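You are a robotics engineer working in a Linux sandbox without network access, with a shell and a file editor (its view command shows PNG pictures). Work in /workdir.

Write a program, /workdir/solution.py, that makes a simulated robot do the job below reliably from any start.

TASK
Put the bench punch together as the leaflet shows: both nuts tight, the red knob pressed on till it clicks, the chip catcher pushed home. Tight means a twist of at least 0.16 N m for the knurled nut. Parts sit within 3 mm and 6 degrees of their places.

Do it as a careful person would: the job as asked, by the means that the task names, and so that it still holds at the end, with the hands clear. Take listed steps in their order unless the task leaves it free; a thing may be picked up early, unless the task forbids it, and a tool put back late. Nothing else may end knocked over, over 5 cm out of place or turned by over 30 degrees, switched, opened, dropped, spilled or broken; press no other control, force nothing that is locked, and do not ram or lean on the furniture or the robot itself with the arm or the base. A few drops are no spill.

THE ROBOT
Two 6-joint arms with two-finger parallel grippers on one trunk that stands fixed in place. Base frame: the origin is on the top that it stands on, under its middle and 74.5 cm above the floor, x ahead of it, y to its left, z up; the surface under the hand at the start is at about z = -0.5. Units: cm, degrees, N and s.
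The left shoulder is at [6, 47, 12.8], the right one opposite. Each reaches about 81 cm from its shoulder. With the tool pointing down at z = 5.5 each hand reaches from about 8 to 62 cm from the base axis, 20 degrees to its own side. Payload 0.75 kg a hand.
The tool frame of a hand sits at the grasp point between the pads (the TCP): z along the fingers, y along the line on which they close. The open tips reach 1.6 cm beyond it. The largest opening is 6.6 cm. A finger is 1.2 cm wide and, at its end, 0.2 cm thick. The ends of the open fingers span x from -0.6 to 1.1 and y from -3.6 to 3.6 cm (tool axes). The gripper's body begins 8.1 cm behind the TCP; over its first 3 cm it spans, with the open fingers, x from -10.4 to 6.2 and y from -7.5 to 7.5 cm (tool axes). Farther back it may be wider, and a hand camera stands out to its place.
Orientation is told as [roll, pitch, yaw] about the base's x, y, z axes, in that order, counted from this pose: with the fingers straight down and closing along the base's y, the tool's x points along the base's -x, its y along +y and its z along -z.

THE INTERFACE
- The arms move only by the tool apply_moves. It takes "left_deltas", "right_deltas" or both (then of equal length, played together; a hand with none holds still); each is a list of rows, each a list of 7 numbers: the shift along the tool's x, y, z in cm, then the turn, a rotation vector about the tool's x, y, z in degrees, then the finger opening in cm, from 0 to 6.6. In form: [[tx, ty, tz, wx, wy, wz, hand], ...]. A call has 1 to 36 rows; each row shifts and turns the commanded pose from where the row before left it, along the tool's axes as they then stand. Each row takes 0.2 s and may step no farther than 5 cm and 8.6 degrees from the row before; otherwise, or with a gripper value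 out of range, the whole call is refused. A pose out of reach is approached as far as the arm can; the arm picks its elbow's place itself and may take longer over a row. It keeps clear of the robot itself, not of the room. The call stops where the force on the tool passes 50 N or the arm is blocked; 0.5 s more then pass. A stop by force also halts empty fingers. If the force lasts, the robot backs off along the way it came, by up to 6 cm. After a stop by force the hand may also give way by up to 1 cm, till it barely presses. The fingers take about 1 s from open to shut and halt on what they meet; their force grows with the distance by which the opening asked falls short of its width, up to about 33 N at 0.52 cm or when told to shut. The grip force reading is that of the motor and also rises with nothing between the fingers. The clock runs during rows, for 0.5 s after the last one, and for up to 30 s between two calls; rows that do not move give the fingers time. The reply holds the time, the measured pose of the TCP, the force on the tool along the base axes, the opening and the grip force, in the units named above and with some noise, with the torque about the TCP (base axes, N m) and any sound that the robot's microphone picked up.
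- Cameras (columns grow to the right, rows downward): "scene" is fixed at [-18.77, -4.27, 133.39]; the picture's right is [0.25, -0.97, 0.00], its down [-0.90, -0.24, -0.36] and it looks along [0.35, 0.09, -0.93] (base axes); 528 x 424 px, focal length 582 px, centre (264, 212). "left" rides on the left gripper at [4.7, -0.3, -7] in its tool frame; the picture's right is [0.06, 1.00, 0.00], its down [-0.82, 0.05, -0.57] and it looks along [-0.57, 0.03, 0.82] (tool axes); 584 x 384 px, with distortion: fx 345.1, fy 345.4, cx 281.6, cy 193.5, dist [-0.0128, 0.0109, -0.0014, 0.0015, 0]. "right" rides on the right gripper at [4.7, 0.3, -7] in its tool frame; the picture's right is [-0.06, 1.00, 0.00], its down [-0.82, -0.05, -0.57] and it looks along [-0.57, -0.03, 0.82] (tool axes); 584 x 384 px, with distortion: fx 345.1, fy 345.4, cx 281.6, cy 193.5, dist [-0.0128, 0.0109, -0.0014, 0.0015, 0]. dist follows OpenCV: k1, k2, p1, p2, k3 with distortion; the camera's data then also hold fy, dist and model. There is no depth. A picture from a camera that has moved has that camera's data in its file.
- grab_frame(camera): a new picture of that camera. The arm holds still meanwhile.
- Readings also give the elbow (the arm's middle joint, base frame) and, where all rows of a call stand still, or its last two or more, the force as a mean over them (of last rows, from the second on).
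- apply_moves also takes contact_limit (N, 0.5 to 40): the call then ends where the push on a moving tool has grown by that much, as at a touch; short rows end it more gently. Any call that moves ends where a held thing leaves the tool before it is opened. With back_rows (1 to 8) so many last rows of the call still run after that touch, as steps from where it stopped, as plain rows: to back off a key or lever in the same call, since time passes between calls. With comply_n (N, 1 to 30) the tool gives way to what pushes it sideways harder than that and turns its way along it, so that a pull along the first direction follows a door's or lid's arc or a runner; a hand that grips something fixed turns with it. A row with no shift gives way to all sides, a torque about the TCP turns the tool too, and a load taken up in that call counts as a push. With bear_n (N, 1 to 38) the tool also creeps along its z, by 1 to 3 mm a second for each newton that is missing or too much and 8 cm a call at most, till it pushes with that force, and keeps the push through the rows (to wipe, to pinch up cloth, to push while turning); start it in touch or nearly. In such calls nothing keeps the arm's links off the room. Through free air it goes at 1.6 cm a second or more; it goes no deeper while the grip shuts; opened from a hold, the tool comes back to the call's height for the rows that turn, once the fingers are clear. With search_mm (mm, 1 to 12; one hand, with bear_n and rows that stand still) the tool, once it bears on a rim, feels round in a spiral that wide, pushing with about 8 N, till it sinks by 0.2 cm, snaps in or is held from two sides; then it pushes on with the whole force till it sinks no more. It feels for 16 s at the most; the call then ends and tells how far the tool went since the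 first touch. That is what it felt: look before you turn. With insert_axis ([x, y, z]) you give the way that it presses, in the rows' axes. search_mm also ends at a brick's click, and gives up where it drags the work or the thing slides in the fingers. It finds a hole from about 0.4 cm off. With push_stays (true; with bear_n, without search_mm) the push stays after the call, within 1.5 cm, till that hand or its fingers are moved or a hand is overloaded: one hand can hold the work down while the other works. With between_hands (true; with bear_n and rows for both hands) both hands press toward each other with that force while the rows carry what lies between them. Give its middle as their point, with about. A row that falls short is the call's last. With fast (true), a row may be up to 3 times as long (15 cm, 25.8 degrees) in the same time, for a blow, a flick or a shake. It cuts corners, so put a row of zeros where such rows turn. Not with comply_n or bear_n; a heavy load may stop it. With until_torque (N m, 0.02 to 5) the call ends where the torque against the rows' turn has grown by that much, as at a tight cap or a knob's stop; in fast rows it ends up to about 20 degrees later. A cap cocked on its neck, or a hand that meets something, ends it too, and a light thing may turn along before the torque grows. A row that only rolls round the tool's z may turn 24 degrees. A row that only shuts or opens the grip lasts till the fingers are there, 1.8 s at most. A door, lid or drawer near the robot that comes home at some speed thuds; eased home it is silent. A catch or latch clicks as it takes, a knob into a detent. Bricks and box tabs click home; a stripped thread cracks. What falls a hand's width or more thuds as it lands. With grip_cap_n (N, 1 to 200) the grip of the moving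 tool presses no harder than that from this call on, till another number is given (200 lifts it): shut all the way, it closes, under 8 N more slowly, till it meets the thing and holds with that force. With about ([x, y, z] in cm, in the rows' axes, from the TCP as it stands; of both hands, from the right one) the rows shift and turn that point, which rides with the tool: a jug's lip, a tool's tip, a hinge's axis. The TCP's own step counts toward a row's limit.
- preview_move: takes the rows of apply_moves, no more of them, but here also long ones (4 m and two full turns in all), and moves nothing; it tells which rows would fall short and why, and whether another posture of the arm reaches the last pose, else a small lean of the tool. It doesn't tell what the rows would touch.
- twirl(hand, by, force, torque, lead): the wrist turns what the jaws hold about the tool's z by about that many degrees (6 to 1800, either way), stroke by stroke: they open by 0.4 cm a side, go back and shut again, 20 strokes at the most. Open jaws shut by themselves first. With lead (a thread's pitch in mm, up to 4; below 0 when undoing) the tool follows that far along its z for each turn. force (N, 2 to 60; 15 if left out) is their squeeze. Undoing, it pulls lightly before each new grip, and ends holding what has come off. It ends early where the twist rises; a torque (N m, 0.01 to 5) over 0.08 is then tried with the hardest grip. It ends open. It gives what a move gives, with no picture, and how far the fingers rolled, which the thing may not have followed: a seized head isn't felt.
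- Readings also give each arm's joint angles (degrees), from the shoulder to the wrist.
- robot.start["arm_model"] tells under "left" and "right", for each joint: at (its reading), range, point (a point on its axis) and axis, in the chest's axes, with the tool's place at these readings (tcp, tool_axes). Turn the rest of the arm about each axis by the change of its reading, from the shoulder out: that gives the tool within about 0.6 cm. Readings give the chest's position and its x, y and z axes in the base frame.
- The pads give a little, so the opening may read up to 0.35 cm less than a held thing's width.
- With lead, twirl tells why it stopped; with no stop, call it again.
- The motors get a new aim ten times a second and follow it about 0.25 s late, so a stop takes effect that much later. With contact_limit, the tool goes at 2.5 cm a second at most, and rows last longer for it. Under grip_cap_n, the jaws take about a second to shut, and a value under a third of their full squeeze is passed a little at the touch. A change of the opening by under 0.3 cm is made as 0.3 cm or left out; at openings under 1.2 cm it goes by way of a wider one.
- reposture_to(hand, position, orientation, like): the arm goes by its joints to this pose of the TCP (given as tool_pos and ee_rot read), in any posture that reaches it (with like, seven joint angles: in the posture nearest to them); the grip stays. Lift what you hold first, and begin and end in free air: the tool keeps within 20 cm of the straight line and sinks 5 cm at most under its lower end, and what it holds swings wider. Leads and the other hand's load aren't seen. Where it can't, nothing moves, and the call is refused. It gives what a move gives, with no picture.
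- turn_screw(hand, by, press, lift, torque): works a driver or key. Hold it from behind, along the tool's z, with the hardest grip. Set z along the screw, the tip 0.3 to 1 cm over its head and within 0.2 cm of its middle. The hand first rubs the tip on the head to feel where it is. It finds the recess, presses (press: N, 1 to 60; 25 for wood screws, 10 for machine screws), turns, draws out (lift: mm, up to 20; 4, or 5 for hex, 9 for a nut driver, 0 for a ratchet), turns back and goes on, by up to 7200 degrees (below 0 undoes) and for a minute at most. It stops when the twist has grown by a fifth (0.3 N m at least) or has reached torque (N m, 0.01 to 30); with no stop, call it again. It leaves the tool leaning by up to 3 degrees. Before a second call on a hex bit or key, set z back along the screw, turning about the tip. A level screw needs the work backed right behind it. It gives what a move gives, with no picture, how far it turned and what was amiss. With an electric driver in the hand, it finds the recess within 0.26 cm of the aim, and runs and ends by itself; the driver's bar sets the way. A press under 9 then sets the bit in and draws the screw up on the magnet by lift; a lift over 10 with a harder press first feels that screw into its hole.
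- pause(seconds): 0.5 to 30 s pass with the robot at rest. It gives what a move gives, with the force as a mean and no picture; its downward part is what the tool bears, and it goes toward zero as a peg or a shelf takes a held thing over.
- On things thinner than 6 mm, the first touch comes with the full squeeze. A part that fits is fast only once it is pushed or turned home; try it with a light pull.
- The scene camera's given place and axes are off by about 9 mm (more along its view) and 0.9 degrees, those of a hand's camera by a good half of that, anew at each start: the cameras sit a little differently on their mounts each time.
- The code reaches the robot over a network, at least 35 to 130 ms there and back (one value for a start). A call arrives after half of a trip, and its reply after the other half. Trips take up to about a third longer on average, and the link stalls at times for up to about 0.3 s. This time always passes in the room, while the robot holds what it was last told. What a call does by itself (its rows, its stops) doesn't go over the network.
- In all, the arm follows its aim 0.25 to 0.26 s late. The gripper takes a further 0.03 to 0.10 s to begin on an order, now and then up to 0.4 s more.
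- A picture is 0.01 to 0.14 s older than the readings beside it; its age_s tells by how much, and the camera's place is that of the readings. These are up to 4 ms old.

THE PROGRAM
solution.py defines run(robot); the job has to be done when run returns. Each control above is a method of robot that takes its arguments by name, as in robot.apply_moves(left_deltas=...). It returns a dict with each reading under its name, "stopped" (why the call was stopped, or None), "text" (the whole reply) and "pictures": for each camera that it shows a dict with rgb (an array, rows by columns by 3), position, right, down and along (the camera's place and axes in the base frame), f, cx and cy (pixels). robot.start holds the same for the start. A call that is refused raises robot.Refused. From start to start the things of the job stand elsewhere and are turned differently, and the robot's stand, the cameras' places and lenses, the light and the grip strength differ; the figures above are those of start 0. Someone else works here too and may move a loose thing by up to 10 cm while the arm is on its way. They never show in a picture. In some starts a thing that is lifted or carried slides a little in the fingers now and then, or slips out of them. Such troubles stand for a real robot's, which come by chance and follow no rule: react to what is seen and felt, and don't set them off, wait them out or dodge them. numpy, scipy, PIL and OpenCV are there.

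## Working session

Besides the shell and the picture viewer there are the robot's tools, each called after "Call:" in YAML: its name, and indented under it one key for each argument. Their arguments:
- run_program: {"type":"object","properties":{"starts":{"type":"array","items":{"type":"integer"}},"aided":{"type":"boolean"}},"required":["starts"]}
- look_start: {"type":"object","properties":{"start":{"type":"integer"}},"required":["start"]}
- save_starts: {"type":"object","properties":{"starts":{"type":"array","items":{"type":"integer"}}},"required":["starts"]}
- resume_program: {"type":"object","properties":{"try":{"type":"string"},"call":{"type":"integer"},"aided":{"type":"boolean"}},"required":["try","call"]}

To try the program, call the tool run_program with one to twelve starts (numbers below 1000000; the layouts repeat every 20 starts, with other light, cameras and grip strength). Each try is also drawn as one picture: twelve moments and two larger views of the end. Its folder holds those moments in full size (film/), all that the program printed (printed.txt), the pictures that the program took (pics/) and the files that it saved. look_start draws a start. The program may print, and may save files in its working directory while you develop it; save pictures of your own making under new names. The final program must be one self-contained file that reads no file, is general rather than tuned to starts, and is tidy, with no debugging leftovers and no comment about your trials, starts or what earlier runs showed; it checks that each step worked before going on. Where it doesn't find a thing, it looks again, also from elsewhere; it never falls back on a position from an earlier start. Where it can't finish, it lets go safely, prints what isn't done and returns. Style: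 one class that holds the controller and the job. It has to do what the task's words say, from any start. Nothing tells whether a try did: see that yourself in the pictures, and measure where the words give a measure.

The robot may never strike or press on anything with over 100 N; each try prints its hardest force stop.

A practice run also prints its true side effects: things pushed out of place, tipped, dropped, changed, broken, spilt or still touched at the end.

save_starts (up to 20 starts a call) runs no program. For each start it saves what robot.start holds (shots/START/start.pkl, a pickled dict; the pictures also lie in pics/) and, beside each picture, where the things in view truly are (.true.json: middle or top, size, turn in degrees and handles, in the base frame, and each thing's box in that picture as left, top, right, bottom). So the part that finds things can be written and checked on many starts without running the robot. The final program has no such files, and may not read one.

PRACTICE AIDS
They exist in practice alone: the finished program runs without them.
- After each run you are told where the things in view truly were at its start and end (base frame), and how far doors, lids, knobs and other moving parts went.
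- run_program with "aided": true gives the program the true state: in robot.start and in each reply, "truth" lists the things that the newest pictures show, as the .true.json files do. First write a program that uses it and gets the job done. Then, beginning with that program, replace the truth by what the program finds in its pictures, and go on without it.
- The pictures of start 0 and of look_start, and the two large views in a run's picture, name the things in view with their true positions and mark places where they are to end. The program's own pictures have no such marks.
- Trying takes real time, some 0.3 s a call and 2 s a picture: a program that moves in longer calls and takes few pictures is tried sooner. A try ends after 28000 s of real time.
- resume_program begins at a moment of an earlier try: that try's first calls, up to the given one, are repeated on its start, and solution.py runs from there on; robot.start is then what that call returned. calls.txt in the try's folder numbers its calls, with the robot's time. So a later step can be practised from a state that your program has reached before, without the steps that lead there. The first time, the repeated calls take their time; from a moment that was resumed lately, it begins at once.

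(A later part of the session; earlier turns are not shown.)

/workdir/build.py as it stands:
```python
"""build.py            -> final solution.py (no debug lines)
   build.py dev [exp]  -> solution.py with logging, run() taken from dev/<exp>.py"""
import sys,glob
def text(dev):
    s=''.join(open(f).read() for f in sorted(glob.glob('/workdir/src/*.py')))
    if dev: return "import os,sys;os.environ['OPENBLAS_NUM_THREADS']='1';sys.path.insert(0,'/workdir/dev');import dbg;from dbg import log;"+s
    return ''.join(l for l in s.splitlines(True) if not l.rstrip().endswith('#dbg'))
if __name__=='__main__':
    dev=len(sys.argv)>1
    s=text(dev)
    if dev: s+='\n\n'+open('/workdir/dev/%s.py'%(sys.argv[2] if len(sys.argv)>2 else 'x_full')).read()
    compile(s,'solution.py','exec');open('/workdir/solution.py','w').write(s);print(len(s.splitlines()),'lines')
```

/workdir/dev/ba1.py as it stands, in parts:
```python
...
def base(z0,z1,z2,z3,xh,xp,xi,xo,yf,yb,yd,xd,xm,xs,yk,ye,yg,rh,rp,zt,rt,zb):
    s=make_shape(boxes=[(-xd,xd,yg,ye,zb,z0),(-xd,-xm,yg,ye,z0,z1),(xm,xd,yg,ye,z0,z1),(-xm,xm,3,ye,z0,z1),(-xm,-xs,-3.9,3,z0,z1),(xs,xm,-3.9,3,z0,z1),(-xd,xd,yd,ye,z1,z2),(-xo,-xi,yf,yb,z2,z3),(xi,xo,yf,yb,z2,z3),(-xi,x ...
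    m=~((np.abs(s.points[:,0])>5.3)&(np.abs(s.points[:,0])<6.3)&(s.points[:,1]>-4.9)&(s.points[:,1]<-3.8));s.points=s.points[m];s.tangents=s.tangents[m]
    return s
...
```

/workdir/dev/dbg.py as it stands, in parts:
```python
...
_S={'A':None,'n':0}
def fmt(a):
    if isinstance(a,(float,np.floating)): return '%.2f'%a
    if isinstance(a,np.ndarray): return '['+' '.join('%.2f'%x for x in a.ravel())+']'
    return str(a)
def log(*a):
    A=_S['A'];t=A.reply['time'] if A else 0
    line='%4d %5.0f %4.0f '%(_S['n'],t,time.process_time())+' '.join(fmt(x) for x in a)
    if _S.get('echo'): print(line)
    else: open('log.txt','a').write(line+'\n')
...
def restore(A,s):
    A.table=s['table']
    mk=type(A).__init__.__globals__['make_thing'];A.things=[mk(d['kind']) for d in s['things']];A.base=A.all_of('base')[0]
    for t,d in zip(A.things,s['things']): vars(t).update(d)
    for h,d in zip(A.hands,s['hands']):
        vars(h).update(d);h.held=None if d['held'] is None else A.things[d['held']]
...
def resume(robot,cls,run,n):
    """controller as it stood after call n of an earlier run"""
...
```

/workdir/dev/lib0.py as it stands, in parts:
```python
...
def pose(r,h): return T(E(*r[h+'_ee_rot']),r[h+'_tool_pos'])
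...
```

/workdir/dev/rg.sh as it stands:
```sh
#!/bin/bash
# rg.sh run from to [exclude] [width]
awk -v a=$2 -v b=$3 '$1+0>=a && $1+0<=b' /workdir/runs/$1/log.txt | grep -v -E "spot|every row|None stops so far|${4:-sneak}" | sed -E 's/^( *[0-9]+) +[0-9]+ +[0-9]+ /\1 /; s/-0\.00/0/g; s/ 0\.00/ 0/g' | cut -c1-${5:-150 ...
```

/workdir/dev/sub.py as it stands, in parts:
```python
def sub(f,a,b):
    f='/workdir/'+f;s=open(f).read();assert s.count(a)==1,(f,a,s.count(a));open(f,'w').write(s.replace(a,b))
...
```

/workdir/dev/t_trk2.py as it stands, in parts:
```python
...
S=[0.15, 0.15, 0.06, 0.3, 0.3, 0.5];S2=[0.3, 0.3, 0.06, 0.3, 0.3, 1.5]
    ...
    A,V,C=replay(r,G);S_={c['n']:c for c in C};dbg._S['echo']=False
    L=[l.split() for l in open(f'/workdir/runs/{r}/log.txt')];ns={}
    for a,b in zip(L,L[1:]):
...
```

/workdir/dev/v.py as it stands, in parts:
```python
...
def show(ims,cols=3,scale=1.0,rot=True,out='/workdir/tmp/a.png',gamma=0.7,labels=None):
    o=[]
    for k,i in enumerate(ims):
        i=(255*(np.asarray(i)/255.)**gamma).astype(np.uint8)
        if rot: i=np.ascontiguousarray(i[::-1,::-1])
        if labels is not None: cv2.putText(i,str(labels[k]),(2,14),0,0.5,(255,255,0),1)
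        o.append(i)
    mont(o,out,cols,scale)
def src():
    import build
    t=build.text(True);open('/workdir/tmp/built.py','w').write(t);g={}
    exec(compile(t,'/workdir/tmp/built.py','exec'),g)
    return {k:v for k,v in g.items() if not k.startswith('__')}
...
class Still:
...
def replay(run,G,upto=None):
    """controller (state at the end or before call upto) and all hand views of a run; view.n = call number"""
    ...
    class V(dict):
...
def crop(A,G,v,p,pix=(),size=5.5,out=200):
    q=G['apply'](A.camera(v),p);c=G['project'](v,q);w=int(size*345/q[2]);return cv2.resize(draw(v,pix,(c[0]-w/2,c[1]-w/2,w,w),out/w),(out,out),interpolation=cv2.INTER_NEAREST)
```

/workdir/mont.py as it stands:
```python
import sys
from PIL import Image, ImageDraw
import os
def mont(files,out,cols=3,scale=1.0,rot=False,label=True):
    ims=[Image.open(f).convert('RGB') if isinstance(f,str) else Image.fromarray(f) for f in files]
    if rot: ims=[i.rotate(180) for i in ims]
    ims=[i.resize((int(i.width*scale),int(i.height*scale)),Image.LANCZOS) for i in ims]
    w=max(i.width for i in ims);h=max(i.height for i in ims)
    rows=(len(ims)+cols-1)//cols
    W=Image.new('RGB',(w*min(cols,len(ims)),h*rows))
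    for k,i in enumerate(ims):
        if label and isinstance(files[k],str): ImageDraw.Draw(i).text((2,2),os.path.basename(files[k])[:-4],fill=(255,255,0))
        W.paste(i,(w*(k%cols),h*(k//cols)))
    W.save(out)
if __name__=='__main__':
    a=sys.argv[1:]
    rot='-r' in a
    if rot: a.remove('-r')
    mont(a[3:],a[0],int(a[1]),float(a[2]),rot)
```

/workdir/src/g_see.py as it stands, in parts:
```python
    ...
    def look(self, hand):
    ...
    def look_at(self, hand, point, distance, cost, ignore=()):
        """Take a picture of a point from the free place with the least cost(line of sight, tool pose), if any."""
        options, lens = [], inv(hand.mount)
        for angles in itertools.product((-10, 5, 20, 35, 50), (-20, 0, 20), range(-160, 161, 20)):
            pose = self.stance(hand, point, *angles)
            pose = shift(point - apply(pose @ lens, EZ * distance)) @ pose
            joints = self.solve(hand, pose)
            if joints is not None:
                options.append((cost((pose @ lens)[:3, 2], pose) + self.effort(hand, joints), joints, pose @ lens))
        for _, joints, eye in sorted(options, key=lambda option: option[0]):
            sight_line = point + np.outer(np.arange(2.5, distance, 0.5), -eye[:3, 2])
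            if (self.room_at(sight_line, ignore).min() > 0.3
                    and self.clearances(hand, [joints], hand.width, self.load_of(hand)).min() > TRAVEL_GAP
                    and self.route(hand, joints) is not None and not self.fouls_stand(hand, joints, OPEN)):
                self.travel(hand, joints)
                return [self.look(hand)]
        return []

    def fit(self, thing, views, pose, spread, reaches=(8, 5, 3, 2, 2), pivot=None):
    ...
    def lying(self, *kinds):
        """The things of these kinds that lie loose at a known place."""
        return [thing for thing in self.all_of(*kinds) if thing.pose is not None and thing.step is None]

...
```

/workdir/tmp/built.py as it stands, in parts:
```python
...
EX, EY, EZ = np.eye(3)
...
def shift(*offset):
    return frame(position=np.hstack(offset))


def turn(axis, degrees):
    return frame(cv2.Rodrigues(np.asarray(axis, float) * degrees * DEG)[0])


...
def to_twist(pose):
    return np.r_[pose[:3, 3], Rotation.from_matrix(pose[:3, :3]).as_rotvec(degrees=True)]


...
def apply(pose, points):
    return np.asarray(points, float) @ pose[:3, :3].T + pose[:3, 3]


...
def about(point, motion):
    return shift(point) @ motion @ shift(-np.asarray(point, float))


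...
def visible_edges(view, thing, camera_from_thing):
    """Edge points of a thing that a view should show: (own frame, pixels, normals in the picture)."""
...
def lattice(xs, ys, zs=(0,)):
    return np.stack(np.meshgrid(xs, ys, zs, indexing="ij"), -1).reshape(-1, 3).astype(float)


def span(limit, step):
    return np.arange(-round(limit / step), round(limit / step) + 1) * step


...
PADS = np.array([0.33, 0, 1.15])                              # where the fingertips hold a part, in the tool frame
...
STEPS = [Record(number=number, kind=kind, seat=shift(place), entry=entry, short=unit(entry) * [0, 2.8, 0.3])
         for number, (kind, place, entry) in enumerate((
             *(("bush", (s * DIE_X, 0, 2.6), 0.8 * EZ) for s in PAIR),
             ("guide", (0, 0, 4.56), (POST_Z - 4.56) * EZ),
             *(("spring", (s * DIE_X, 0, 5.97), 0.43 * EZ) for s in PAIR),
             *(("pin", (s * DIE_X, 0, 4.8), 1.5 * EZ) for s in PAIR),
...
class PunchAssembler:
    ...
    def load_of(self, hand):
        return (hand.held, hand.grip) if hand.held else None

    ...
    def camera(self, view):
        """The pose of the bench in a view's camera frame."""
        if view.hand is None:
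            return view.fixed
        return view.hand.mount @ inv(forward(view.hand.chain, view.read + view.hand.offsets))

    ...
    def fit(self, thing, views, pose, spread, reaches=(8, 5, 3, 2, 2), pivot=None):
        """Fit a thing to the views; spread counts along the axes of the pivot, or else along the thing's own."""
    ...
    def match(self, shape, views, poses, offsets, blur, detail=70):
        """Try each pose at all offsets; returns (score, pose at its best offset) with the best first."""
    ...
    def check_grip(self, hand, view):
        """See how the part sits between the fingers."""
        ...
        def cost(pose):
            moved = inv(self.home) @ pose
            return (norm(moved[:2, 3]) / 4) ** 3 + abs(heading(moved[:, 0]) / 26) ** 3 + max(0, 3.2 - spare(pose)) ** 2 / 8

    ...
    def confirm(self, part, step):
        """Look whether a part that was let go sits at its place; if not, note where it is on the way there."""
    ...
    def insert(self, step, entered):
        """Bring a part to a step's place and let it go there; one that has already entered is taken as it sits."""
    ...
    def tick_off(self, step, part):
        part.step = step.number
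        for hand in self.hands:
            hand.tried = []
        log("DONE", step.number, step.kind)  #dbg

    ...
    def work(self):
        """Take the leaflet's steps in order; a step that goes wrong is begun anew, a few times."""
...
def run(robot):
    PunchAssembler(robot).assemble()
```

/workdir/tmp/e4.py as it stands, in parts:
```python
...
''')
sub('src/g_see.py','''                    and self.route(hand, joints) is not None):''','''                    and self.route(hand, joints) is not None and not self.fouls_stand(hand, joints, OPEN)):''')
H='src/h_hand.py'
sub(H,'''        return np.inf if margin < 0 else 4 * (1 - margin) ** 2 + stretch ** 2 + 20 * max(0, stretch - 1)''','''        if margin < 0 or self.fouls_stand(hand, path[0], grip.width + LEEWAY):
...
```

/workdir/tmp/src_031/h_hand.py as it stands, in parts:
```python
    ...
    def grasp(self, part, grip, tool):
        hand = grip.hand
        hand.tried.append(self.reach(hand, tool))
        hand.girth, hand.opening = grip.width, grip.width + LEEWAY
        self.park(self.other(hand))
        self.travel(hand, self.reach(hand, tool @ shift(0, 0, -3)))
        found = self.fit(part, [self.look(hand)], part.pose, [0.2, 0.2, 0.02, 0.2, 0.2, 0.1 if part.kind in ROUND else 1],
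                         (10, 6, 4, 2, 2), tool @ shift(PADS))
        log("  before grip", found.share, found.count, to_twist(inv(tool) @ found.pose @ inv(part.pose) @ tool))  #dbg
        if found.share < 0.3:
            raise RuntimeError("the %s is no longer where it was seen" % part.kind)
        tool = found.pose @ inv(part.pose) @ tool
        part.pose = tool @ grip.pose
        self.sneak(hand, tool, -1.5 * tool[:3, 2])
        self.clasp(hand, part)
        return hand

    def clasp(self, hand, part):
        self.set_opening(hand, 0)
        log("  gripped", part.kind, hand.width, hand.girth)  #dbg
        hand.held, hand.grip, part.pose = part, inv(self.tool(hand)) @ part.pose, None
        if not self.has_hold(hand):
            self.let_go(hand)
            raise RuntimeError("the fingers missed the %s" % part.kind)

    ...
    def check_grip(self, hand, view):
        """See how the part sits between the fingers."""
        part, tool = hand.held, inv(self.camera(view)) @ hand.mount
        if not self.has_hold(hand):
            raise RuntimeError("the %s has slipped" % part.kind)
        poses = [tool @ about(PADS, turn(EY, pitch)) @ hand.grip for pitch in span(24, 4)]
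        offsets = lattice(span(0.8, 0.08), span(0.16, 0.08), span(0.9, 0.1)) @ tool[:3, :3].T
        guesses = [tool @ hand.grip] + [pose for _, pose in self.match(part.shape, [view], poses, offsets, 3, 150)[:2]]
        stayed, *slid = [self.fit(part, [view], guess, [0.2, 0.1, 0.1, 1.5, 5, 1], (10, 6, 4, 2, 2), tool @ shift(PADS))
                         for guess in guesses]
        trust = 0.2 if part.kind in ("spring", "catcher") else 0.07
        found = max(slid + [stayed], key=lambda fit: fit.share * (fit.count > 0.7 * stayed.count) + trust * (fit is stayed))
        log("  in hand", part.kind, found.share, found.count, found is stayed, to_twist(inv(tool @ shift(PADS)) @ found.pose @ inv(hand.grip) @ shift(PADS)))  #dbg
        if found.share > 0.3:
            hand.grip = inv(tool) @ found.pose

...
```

```bash
cd /workdir && sed -i 's/spot|every row/spot|head pan|every row/' dev/rg.sh; dev/rg.sh 037_start46 172 222 "sneak|base [01]\.|before|gripped" 170; echo; dev/rg.sh 037_start48 203 228 "sneak|base [01]\.|before|gripped" 170; echo;  dev/rg.sh 037_start48 330 392 "sneak|base [01]\.|before" 150
```

```text
 172   in hand spring 0.75 65.79 False [-0.45 0.16 0.88 0.74 -21.16 -0.02]
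 174   in hand spring 0.69 39.51 True [-0.01 0.05 0 0.17 -2.30 0.02]
 178   hover 0 [-0.01 0.05 0.40]
 179   down -0.37 [-0.06 -0.07 -0.35]
 180   in hand spring 0.68 34.19 True [0 0 0.04 -0.02 1.40 0]
 180   seen [-0.11 -0.08 -0.81] TRUE [-4.27 0.11 7.80]t23 y142 base [0.14 0.09 0.09]
 186   trace -10:0.1 -10:0.4 -9:0.3 -11:0.4 -11:0.4
 186 confirm spring 0.16 -9.12 0.34 [0.21 -0.17 -0.08 4.96 -1.06 -0.06] TRUE [-7.08 -0.08 6.80]t90 y-115 base [0.13 0.17 0.09]
 188   trace -14:0.2 -10:0.7 -11:0.7 -10:0.7 -12:0.7
 188 confirm spring 0.25 -10.11 0.71 [-0.35 0.33 0.43 -6.76 1.10 -0.03] TRUE [-7.08 -0.09 6.80]t90 y-115 base [0.12 0.16 0.09]
 188 TROUBLE 3 the spring does not sit right
 194   trace -8:0.1 -6:0.6 -6:0.6 -7:0.6 -6:0.7
 194 confirm spring 0.28 -5.56 0.72 [-0.08 0.26 0.59 -8.09 4.41 -0.16] TRUE [-7.08 -0.09 6.80]t90 y-115 base [0.09 0.19 0.09]
 196   trace -11:0.1 -10:0.6 -12:0.5 -11:0.6 -12:0.6
 196 confirm spring 0.23 -10.49 0.56 [-0.40 -0.19 0.05 9.15 -1.10 0.06] TRUE [-7.08 -0.09 6.80]t90 y-115 base [0.16 0.15 0.09]
 210 inspect spring 2 spring 0.66 11.51 tilt 90.95 [25.66 0.88 6.37] [-0.03 0.10 -0.16]
 211 plan spring 3.65 r49:3.8 r40:1.1 [29.17 -1.59]
 222   in hand spring 0.59 51.22 True [0.02 0.05 -0.05 -0.15 -1.83 0]

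 204   in hand spring 0.82 56.64 False [-0.48 -0.16 0.51 -0.69 -6.77 0.01]
 206   in hand spring 0.75 50.93 True [0.01 0.02 0 -0.52 -0.11 -0.05]
 210   hover 0 [0.00 -0.04 0.35]
 211   down -0.37 [0.07 0.09 -0.03]
 212   in hand spring 0.74 50.77 True [0.01 0.02 -0.01 0 0.34 -0.01]
 212   seen [0.03 0.09 -0.42] TRUE [-4.08 0.01 7.20]t0 y-106 [3.66 -0.08 7.70]t8 y-12 base [-0.02 -0.05 0.05]
 218   trace -8:0.2 -5:0.4 -5:0.5 -8:0.4 -8:0.6
 218 confirm spring 0.27 -5.22 0.49 [-0.27 0.39 -0.09 8.86 -8.03 -0.35] TRUE [-4.08 0.02 7.20]t0 y-106 [1.89 -1.14 6.90]t90 y-26 base [0.06 0.03 0.05]
 220   trace -10:0.2 -11:0.6 -12:0.7 -13:0.5 -11:0.4
 220 confirm spring 0.26 -9.71 0.21 [-0.13 0.02 0.19 1.68 2.72 0] TRUE [-4.08 0.02 7.20]t0 y-106 [1.89 -1.14 6.90]t90 y-26 base [0.05 0.03 0.05]
 220 TROUBLE 4 the spring does not sit right
 226   trace -5:0.2 -5:0.5 -5:0.4 -8:0.5 -5:0.5
 226 confirm spring 0.28 -5.22 0.21 [0.02 -0.30 0.02 -4.18 -2.54 -0.02] TRUE [-4.08 0.03 7.20]t0 y-106 [1.89 -1.14 6.90]t90 y-26 base [-0.01 -0.01 0.05]
 228   trace -10:0.2 -12:0.6 -10:0.6 -11:0.6 -10:0.5
 228 confirm spring 0.25 -10.41 0.63 [0.33 -0.33 0.47 -8.74 4.16 -0.12] TRUE [-4.08 0.02 7.20]t0 y-106 [1.89 -1.14 6.90]t90 y-26 base [0.01 -0.01 0.05]

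 346 plan pin 12.20 r49:3.9 r40:4.3 l40:3.4 l49:1.8 [15.21 4.36]
 353   gripped pin 1.54 1.69
 355   in hand pin 0.82 98.31 True [-0.01 -0.09 0 -0.39 -0.01 0.21]
 358   in hand pin 0.87 104.66 True [0.00 0 0 0.24 0.31 -0.13]
 371 inspect pin 4 pin 0.53 10.86 tilt 80.86 [13.61 2.02 -0.55] [-0.26 0.02 -0.59]
 375 plan pin 3.06 l30:2.5 l49:1.8 [25.63 -1.00]
 382   gripped pin 1.61 1.69
 384   in hand pin 0.69 75.37 False [0.09 -0.14 0.09 2.51 9.42 -1.70]
 384 TROUBLE 6 there is no room for the hand at the pin
 388   >> preview_move None left hand would fall short: row 5 (row 5: the arm would meet the robot's body; short by 0.2 cm and 5.0 degrees; no clear p
 390   in hand pin 0.70 76.75 True [-0.05 0.03 0 0.21 -3.77 -0.18]
```

```bash
cd /workdir && cat > dev/t_spr2.py <<'E'
"""in-hand spring views: prior (red), result (green)"""
from v import *
import dbg
G=src();globals().update(G);ims=[];lab=[]
for a in sys.argv[1:]:
    if '_' in a: run=a;A,V,C=replay(run,G);S={c['n']:c for c in C};continue
    n=int(a);v=V[n];dbg.restore(A,pickle.loads(S[n]['state']));h=v.hand;g0=h.grip;A.check_grip(h,v);v.blockers=[]
    P=[visible_edges(v,h.held,h.mount@g)[1] for g in (g0,h.grip)]
    p=apply(inv(A.camera(v))@h.mount@g0,h.held.shape.middle)
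    ims+=[crop(A,G,v,p,(),4.5,330),crop(A,G,v,p,P,4.5,330)];lab+=[run[-2:]+':'+a]*2
show(ims,4,1,labels=lab,gamma=.6)
E
python3 dev/t_spr2.py 037_start46 172 222 037_start48 204 206
```

```text
   0     0    1   in hand spring 0.82 23.00 False [-0.42 0.15 0.89 0.14 -21.06 -0.00]
   0     0    1   in hand spring 1.00 1.00 False [-0.69 0.08 0.71 0.02 12.43 0.01]
   0     0    1   in hand spring 0.83 5.00 False [-0.51 -0.17 0.59 -0.03 -4.02 0.01]
   0     0    1   in hand spring 0.00 0 True [-0.00 -0.00 0.00 -0.00 0.00 -0.00]
```

View /workdir/tmp/a.png

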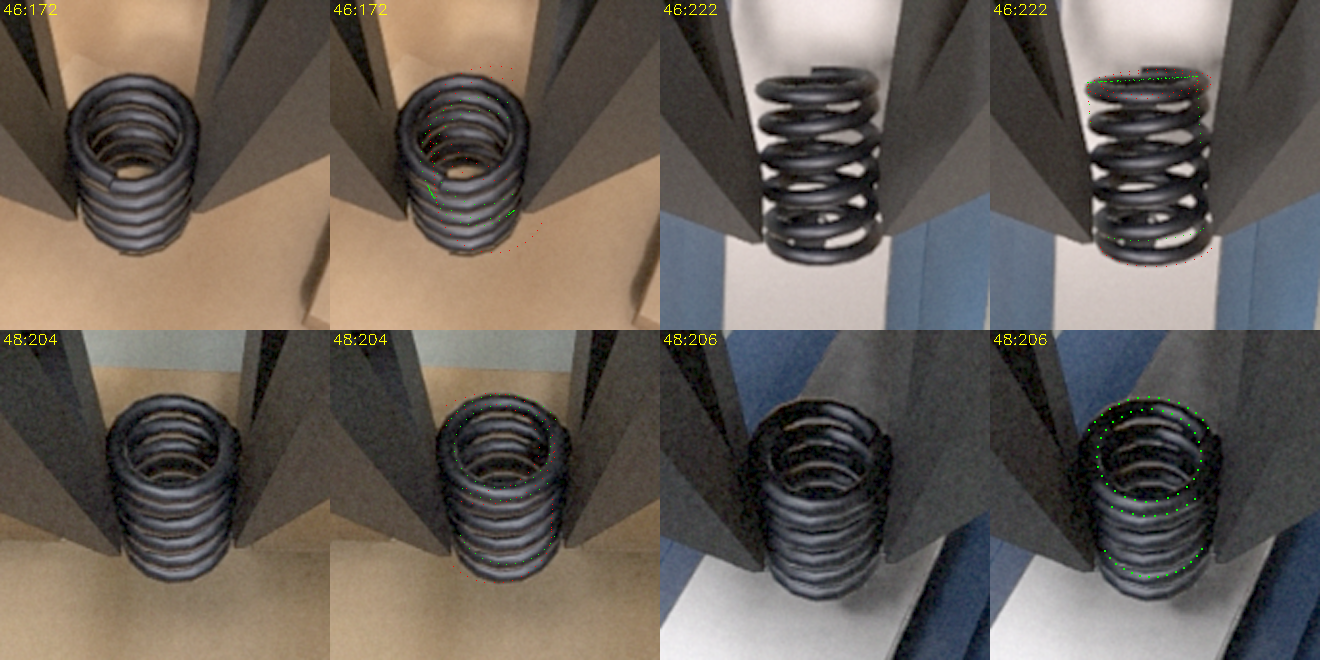

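```bash
cd /workdir && cat > dev/t_spr3.py <<'E'
from v import *
import dbg
G=src();globals().update(G)
for r in sys.argv[1:]:
    r=r.split('/')[-1];A,V,C=replay(r,G);S={c['n']:c for c in C};dbg._S['echo']=False
    L=[l.split() for l in open(f'/workdir/runs/{r}/log.txt') if 'gripped' in l or 'in hand' in l]
    for a,b in zip(L,L[1:]):
        if a[3:5]==['gripped','spring'] and b[3]=='in':
            n=int(b[0]);dbg.restore(A,pickle.loads(S[n]['state']));view=V[n];hand=view.hand;view.load=A.load_of(hand);out=[]
            for centre in (0,1):
                y=apply(hand.grip,1.3*EZ)[1]
                if centre: hand.grip[1,3]-=y
                part, tool = hand.held, inv(A.camera(view)) @ hand.mount
                poses = [tool @ about(PADS, turn(EY, pitch)) @ hand.grip for pitch in span(24, 4)]
                offsets = lattice(span(0.8, 0.08), span(0.16, 0.08), span(0.9, 0.1)) @ tool[:3, :3].T
                guesses = [tool @ hand.grip] + [pose for _, pose in A.match(part.shape, [view], poses, offsets, 3, 150)[:2]]
                stayed, *slid = [A.fit(part, [view], guess, [0.2, 0.1, 0.1, 1.5, 5, 1], (10, 6, 4, 2, 2), tool @ shift(PADS)) for guess in guesses]
                f=max(slid,key=lambda f:f.share);tw=lambda f:to_twist(inv(tool @ shift(PADS)) @ f.pose @ inv(hand.grip) @ shift(PADS))[[0,1,2,4]]
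                out.append('%.2f/%.2f'%(stayed.share,f.share))
            print(r[-6:],n,'y%.2f'%y,*out,dbg.fmt(tw(stayed)),dbg.fmt(tw(f)))
E
python3 dev/t_spr3.py runs/030_* runs/031_* runs/037_* ; grep -h "in hand" runs/03[017]_*/log.txt | grep False | cut -c17-110
```

```text
start0 232 y0.10 0.60/0.71 0.52/0.74 [-0.02 -0.01 -0.02 -1.40] [0.06 0.03 -0.28 -2.38]
start0 271 y-0.04 0.61/0.53 0.62/0.67 [0.02 0.02 -0.07 1.91] [-0.06 -0.01 0.30 12.19]
start0 297 y-0.24 0.42/0.54 0.77/0.69 [-0.00 0.03 -0.05 0.50] [-0.56 0.01 0.51 -17.85]
start0 345 y0.07 0.39/0.62 0.43/0.60 [-0.05 0.01 0.01 -0.22] [-0.15 0.02 -0.61 15.84]
start0 380 y0.14 0.43/0.53 0.58/0.68 [0.07 0.03 -0.24 -0.35] [-0.19 -0.01 0.55 23.35]
start1 299 y-0.02 0.73/0.76 0.73/0.70 [-0.01 -0.02 -0.09 -0.82] [0.09 0.11 0.14 -22.54]
start1 329 y0.05 0.68/0.69 0.67/0.72 [0.02 -0.01 -0.10 1.24] [0.07 0.01 -0.19 3.37]
start7 220 y0.12 0.74/0.66 0.74/0.54 [-0.01 0.04 -0.07 -1.65] [-0.02 -0.02 0.02 -6.81]
start7 254 y0.22 0.45/0.67 0.60/0.79 [-0.05 -0.01 0.03 -1.81] [-0.52 0.07 0.00 -23.90]
start7 375 y-0.01 0.76/0.54 0.76/0.51 [-0.07 -0.02 -0.01 -2.48] [0.11 -0.06 0.50 23.61]
start9 193 y0.04 0.88/0.88 0.89/0.89 [-0.06 0.01 -0.02 1.68] [-0.06 0.01 -0.02 1.68]
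start9 220 y0.08 0.71/0.73 0.72/0.82 [0.02 0.02 -0.08 -0.99] [-0.29 0.08 0.67 -19.07]
start9 267 y-0.07 0.52/0.54 0.59/0.49 [0.05 0.06 0.03 2.09] [-0.60 -0.07 0.82 2.40]
tart43 331 y0.03 0.80/0.71 0.81/0.65 [-0.05 0.01 -0.02 0.14] [-0.83 -0.20 0.88 -21.05]
tart43 443 y-0.03 0.65/0.61 0.58/0.66 [-0.03 -0.01 -0.10 -0.53] [-0.16 -0.01 0.78 -13.17]
tart43 552 y0.02 0.59/0.66 0.60/0.60 [-0.01 0.00 -0.13 -0.10] [-0.17 -0.00 0.81 -16.72]
tart43 620 y0.07 0.85/0.54 0.86/0.58 [0.01 -0.01 0.04 0.59] [-0.55 0.03 0.55 -16.39]
tart44 235 y0.03 0.72/0.72 0.72/0.66 [0.05 0.03 -0.10 -0.65] [-0.76 0.09 0.93 -24.22]
tart44 271 y0.07 0.88/0.82 0.90/0.77 [0.00 0.02 -0.07 -0.50] [-0.68 0.04 0.59 -23.01]
tart45 244 y0.14 0.66/0.77 0.64/0.72 [-0.06 -0.00 -0.01 2.50] [0.27 0.02 0.31 -18.15]
tart45 274 y-0.08 0.89/0.67 0.90/0.65 [-0.02 0.02 -0.02 -1.55] [-0.86 0.11 0.74 -21.67]
tart45 387 y0.03 0.64/0.72 0.64/0.80 [-0.01 0.02 -0.01 -0.35] [0.26 0.03 0.17 -23.48]
tart46 172 y-0.39 0.45/0.75 0.77/0.82 [-0.02 -0.00 0.13 1.29] [-0.69 0.00 0.86 -24.10]
tart46 222 y-0.04 0.59/0.59 0.58/0.60 [0.03 0.01 -0.05 -1.93] [-0.31 0.01 0.27 8.57]
tart46 250 y0.07 0.73/0.76 0.72/0.76 [0.00 0.01 -0.03 -1.03] [0.07 -0.01 0.74 -16.60]
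tart48 175 y0.03 0.69/0.76 0.69/0.71 [0.05 -0.02 -0.09 -1.54] [-0.34 0.00 0.07 -22.31]
tart48 204 y0.17 0.53/0.82 0.91/0.78 [0.03 0.02 -0.03 -0.09] [-0.74 0.01 0.51 -26.12]
tart48 259 y0.20 0.42/0.90 0.54/0.90 [-0.07 -0.01 0.02 1.44] [-0.18 0.01 -0.10 1.10]
tart50 198 y0.03 0.74/0.73 0.74/0.77 [0.02 -0.00 -0.09 -0.79] [-0.80 -0.03 0.78 -21.80]
tart50 236 y-0.01 0.63/0.77 0.64/0.75 [0.02 0.01 -0.02 -1.26] [-0.19 0.02 0.17 5.47]
tart51 195 y0.13 0.69/0.66 0.71/0.63 [-0.05 -0.02 -0.06 -0.84] [-0.10 0.02 0.14 -6.30]
  in hand spring 0.62 51.23 False [-0.18 -0.04 -0.47 -0.08 17.65 0.05]
  in hand spring 0.67 55.32 False [-0.52 -0.14 0.08 -0.45 -22.04 -0.02]
  in hand guide 0.74 89.26 False [-0.65 -0.01 0.01 0.88 -0.13 -0.04]
  in hand guide 0.72 120.42 False [0.10 0.03 -0.15 -0.46 4.21 0.52]
  in hand nut 0.42 37.51 False [-0.38 -0.10 0.74 0.14 -2.84 0.00]
  in hand nut 0.35 19.81 False [0.28 0.06 0.48 0.15 -9.92 0.01]
  in hand bush 0.54 37.28 False [-0.57 -0.27 0.87 0.32 -20.97 0.05]
  in hand bush 0.97 67.95 False [0.22 -0.05 -1.02 -0.23 20.42 -0.05]
  in hand guide 0.74 112.67 False [0.34 -0.00 0.45 0.74 0.23 0.68]
  in hand nut 0.87 69.85 False [-0.01 0.02 -0.56 -0.16 0.97 -0.01]
  in hand nut 0.89 75.24 False [0.28 0.28 0.56 0.01 -0.16 -0.02]
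  in hand spring 0.75 65.79 False [-0.45 0.16 0.88 0.74 -21.16 -0.02]
  in hand spring 0.82 56.64 False [-0.48 -0.16 0.51 -0.69 -6.77 0.01]
  in hand spring 0.90 79.32 False [-0.20 -0.18 -0.07 0.65 1.03 -0.32]
  in hand pin 0.69 75.37 False [0.09 -0.14 0.09 2.51 9.42 -1.70]
  in hand guide 0.65 81.40 False [0.07 0.00 0.53 0.14 0.57 0.35]
  in hand bar 0.90 145.53 False [0.10 -0.00 0.46 0.35 0.22 -0.28]
```

```bash
cd /workdir && cat > tmp/e.py <<'E'
import sys;sys.path.insert(0,'/workdir/dev')
from sub import *
f='src/h_hand.py'
sub(f,'''        self.clasp(hand, part)
        return hand
''','''        self.clasp(hand, part)
        hand.grip[1, 3] = grip.pose[1, 3]
        return hand
''')
sub(f,'''        trust = 0.2 if part.kind in ("spring", "catcher") else 0.07
        found = max(slid + [stayed], key=lambda fit: fit.share * (fit.count > 0.7 * stayed.count) + trust * (fit is stayed))
''','''        doubt = 0.18 if part.kind in ("spring", "catcher") else 0.05
        found = max(slid + [stayed], key=lambda fit: fit.share * (fit.count > 0.7 * stayed.count) + doubt * (
            (fit is stayed) - norm(to_twist(inv(stayed.pose) @ fit.pose) * np.repeat([1, 0.05], 3))))
''')
f='src/g_see.py'
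sub(f,'''        """Take a picture of a point from the free place with the least cost(line of sight, tool pose), if any."""''',
'''        """Take a picture of a point from the free place with the least cost(line of sight, tool pose).

        If there is none at this distance, it is tried from farther off.
        """''')
sub(f,'''                return [self.look(hand)]
        return []
''','''                return [self.look(hand)]
        return self.look_at(hand, point, distance + 5, cost, ignore) if distance < 25 else []
''')
E
python3 tmp/e.py; cat > dev/x_one.py <<'E'
import traceback
def run(robot):
    A=dbg.resume(robot,PunchAssembler,'037_start51',208);A.home=A.base.pose
    try:
        p=min(A.lying('spring'),key=lambda p:norm(p.pose[:3,3]-A.base.pose[:3,3]));A.confirm(p,STEPS[3]);A.tick_off(STEPS[3],p)
        t=A.tick_off
        def tick(s,p): t(s,p);raise KeyboardInterrupt
        A.tick_off=tick;A.work()
    except KeyboardInterrupt: pass
    except Exception: log(traceback.format_exc());print('EXC')
E
python3 build.py dev x_one
```

```text
1929 lines
```

Call:
resume_program:
  try: "037_start51"
  call: 208
  aided: true

```text
start 51: the program ran to its end; ended at 594 s after 174 calls; force stops 0; side effects: none; picture: runs/038_start51/film.png
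truly, at the start (base frame, cm): bench punch base middle [25.1, 3.7, 5.0], turned -178.0 degrees; chip catcher middle [15.3, 30.4, 0.7], turned 13.0 degrees; guide block middle [34.0, 23.5, 1.7], turned -92.0 degrees; press bar middle [26.4, 23.7, 1.9], turned -92.0 degrees; die bush middle [16.3, -20.4, 0.7], turned -171.0 degrees; punch spring middle [25.8, -24.3, 1.0], turned -133.0 degrees; cutter pin middle [34.0, -27.1, 2.2], turned 101.0 degrees; die bush middle [16.6, -35.7, 0.7], turned 3.0 degrees; punch spring middle [10.0, -33.6, -0.2], turned 91.0 degrees; cutter pin middle [33.4, -22.3, 2.2], turned 162.0 degrees; knurled nut middle [11.3, -27.2, 0.1], turned -105.0 degrees; knurled nut middle [27.2, -19.8, 0.5], turned -21.0 degrees; palm knob middle [20.0, 19.7, 1.2], turned 144.0 degrees; punch leaflet middle [51.1, -5.1, 12.3], turned -89.0 degrees; punch parts board middle [25.5, -27.9, 0.8], turned -89.0 degrees; punch bar board middle [24.2, 23.8, -0.1], turned -92.0 degrees
truly, at the end (base frame, cm): bench punch base middle [25.0, 3.8, 5.0], turned -177.0 degrees; chip catcher middle [15.3, 30.4, 0.7], turned 13.0 degrees; guide block middle [25.0, 3.9, 4.5], turned 3.0 degrees; press bar middle [26.4, 23.7, 1.9], turned -92.0 degrees; punch spring middle [29.0, 4.1, 6.2], turned -85.0 degrees; cutter pin middle [34.0, -27.1, 2.2], turned 101.0 degrees; punch spring middle [21.1, 3.8, 6.2], turned -3.0 degrees; cutter pin middle [33.4, -22.3, 2.2], turned 162.0 degrees; knurled nut middle [11.3, -27.2, 0.1], turned -105.0 degrees; palm knob middle [20.0, 19.7, 1.2], turned 144.0 degrees; punch bar board middle [24.2, 23.8, -0.1], turned -92.0 degrees; punch leaflet middle [51.1, -5.1, 12.3], turned -89.0 degrees; punch parts board middle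 [25.5, -27.9, 0.8], turned -89.0 degrees
```

```bash
cd /workdir && dev/rg.sh 038_start51 0 2000 "sneak|base [01]\.|down|trace" 170 | head -60
```

```text
 212 confirm spring 0.78 17.15 0.09 [0.04 -0.06 0.04 0.25 0.10 0] TRUE [-4.01 -0.11 7.20]t0 y-85 base [-0.34 0.12 -0.02]
 212 DONE 3 spring
 217 inspect spring 2 spring 0.79 17.75 tilt 88.92 [9.02 -33.73 -0.16] [-2.60 0 0.03]
 219   >> preview_move None right hand would fall short: row 5 (row 5: the arm would meet the robot's body; short by 4.5 cm and 10.0 degrees; no clear posture reaches the
 220   >> preview_move None right hand would fall short: row 5 (row 5: the arm would meet the robot's body; short by 4.8 cm and 11.0 degrees; no clear posture reaches the
 221   >> preview_move None right hand would fall short: row 5 (row 5: the arm would meet the robot's body; short by 4.2 cm and 27.0 degrees; no clear posture reaches the
 222   >> preview_move None right hand would fall short: row 5 (row 5: the arm would meet the robot's body; short by 4.3 cm and 28.0 degrees; no clear posture reaches the
 223   >> preview_move None right hand would fall short: row 5 (row 5: the arm would meet the robot's body; short by 3.5 cm and 23.0 degrees; no clear posture reaches the
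 224   >> preview_move None right hand would fall short: row 5 (row 5: the arm would meet the robot's body; short by 3.4 cm and 22.0 degrees; no clear posture reaches the
 225   >> preview_move None right hand would fall short: row 5 (row 5: the arm would meet the robot's body; short by 3.2 cm and 9.0 degrees; no clear posture reaches the 
 226   >> preview_move None right hand would fall short: row 5 (row 5: the arm would meet the robot's body; short by 3.3 cm and 9.0 degrees; no clear posture reaches the 
 227   >> preview_move None right hand would fall short: row 5 (row 5: the arm would meet the robot's body; short by 4.2 cm and 30.0 degrees; no clear posture reaches the
 228   >> preview_move None right hand would fall short: row 5 (row 5: the arm would meet the robot's body; short by 4.1 cm and 30.0 degrees; no clear posture reaches the
 229   >> preview_move None right hand would fall short: row 5 (row 5: the arm would meet the robot's body; short by 5.9 cm and 14.0 degrees; no clear posture reaches the
 230   >> preview_move None right hand would fall short: row 5 (row 5: the arm would meet the robot's body; short by 6.1 cm and 15.0 degrees; no clear posture reaches the
 231   >> preview_move None right hand would fall short: row 5 (row 5: the arm would meet the robot's body; short by 3.1 cm and 8.0 degrees; no clear posture reaches the 
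 232   >> preview_move None right hand would fall short: row 5 (row 5: the arm would meet the robot's body; short by 3.2 cm and 8.0 degrees; no clear posture reaches the 
 233   >> preview_move None right hand would fall short: row 5 (row 5: the arm would meet the robot's body; short by 4.1 cm and 33.0 degrees; no clear posture reaches the
 234   >> preview_move None right hand would fall short: row 5 (row 5: the arm would meet the robot's body; short by 4.2 cm and 33.0 degrees; no clear posture reaches the
 235   >> preview_move None right hand would fall short: row 5 (row 5: the arm would meet the robot's body; short by 3.8 cm and 26.0 degrees; no clear posture reaches the
 236   >> preview_move None right hand would fall short: row 5 (row 5: the arm would meet the robot's body; short by 3.6 cm and 25.0 degrees; no clear posture reaches the
 237   >> preview_move None right hand would fall short: row 5 (row 5: the arm would meet the robot's body; short by 6.5 cm and 43.0 degrees; no clear posture reaches the
 238   >> preview_move None right hand would fall short: row 5 (row 5: the arm would meet the robot's body; short by 6.3 cm and 42.0 degrees; no clear posture reaches the
 239   >> preview_move None right hand would fall short: row 5 (row 5: the arm would meet the robot's body; short by 5.4 cm and 12.0 degrees; no clear posture reaches the
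 240   >> preview_move None right hand would fall short: row 5 (row 5: the arm would meet the robot's body; short by 5.6 cm and 13.0 degrees; no clear posture reaches the
 241   >> preview_move None right hand would fall short: row 5 (row 5: the arm would meet the robot's body; short by 5.5 cm and 36.0 degrees; no clear posture reaches the
 242   >> preview_move None right hand would fall short: row 5 (row 5: the arm would meet the robot's body; short by 5.3 cm and 34.0 degrees; no clear posture reaches the
 334 plan spring 14.26 r15:6.7 r0:4.0 r40:3.0 r49:1.8 [15.00 -13.67]
 336   before grip 0.63 51.64 [-0.04 0 0 -0.01 0 0.01]
 341   gripped spring 2.36 2.40
 343   in hand spring 0.55 24.62 True [-0.07 0.01 -0.04 0.06 -0.22 -0.03]
 345   in hand spring 0.55 24.86 True [0.01 -0.01 0.01 -0.50 0.09 0.41]
 353 inspect spring 2 spring 0.69 11.27 tilt 91.92 [13.93 -13.62 -0.08] [-2.40 0.46 0.05]
 357 plan spring 3.24 r38:2.7 r49:1.8 [21.38 2.83]
 360   before grip 0.63 77.94 [-0.08 0.02 0 0 0 0]
 365   gripped spring 1.56 1.64
 367   in hand spring 0.89 75.28 True [-0.01 -0.05 -0.04 -0.76 3.06 0.40]
 370   in hand spring 0.83 70.41 True [-0.01 0.01 0.04 0.76 0.26 -0.45]
 374   hover 0 [-0.10 0.02 0.39]
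 376   in hand spring 0.80 66.95 True [-0.01 0 0.02 0.32 0.08 -0.19]
 376   seen [0.00 -0.31 -0.38] TRUE [-4.01 -0.11 7.20]t0 y-85 [3.90 -0.09 7.30]t2 y-3 base [-0.46 0.15 -0.02]
 382 confirm spring 0.76 16.17 0.10 [-0.03 -0.10 0.06 -0.77 -0.03 0] TRUE [-4.01 -0.12 7.20]t0 y-85 [3.90 -0.18 7.20]t0 y-3 base [-0.39 0.11 -0.02]
 382 DONE 4 spring
```

```bash
cd /workdir && sed -i 's/spot|head pan|/spot|head pan|preview_move|/' dev/rg.sh; python3 build.py dev x_full
```

```text
1924 lines
```

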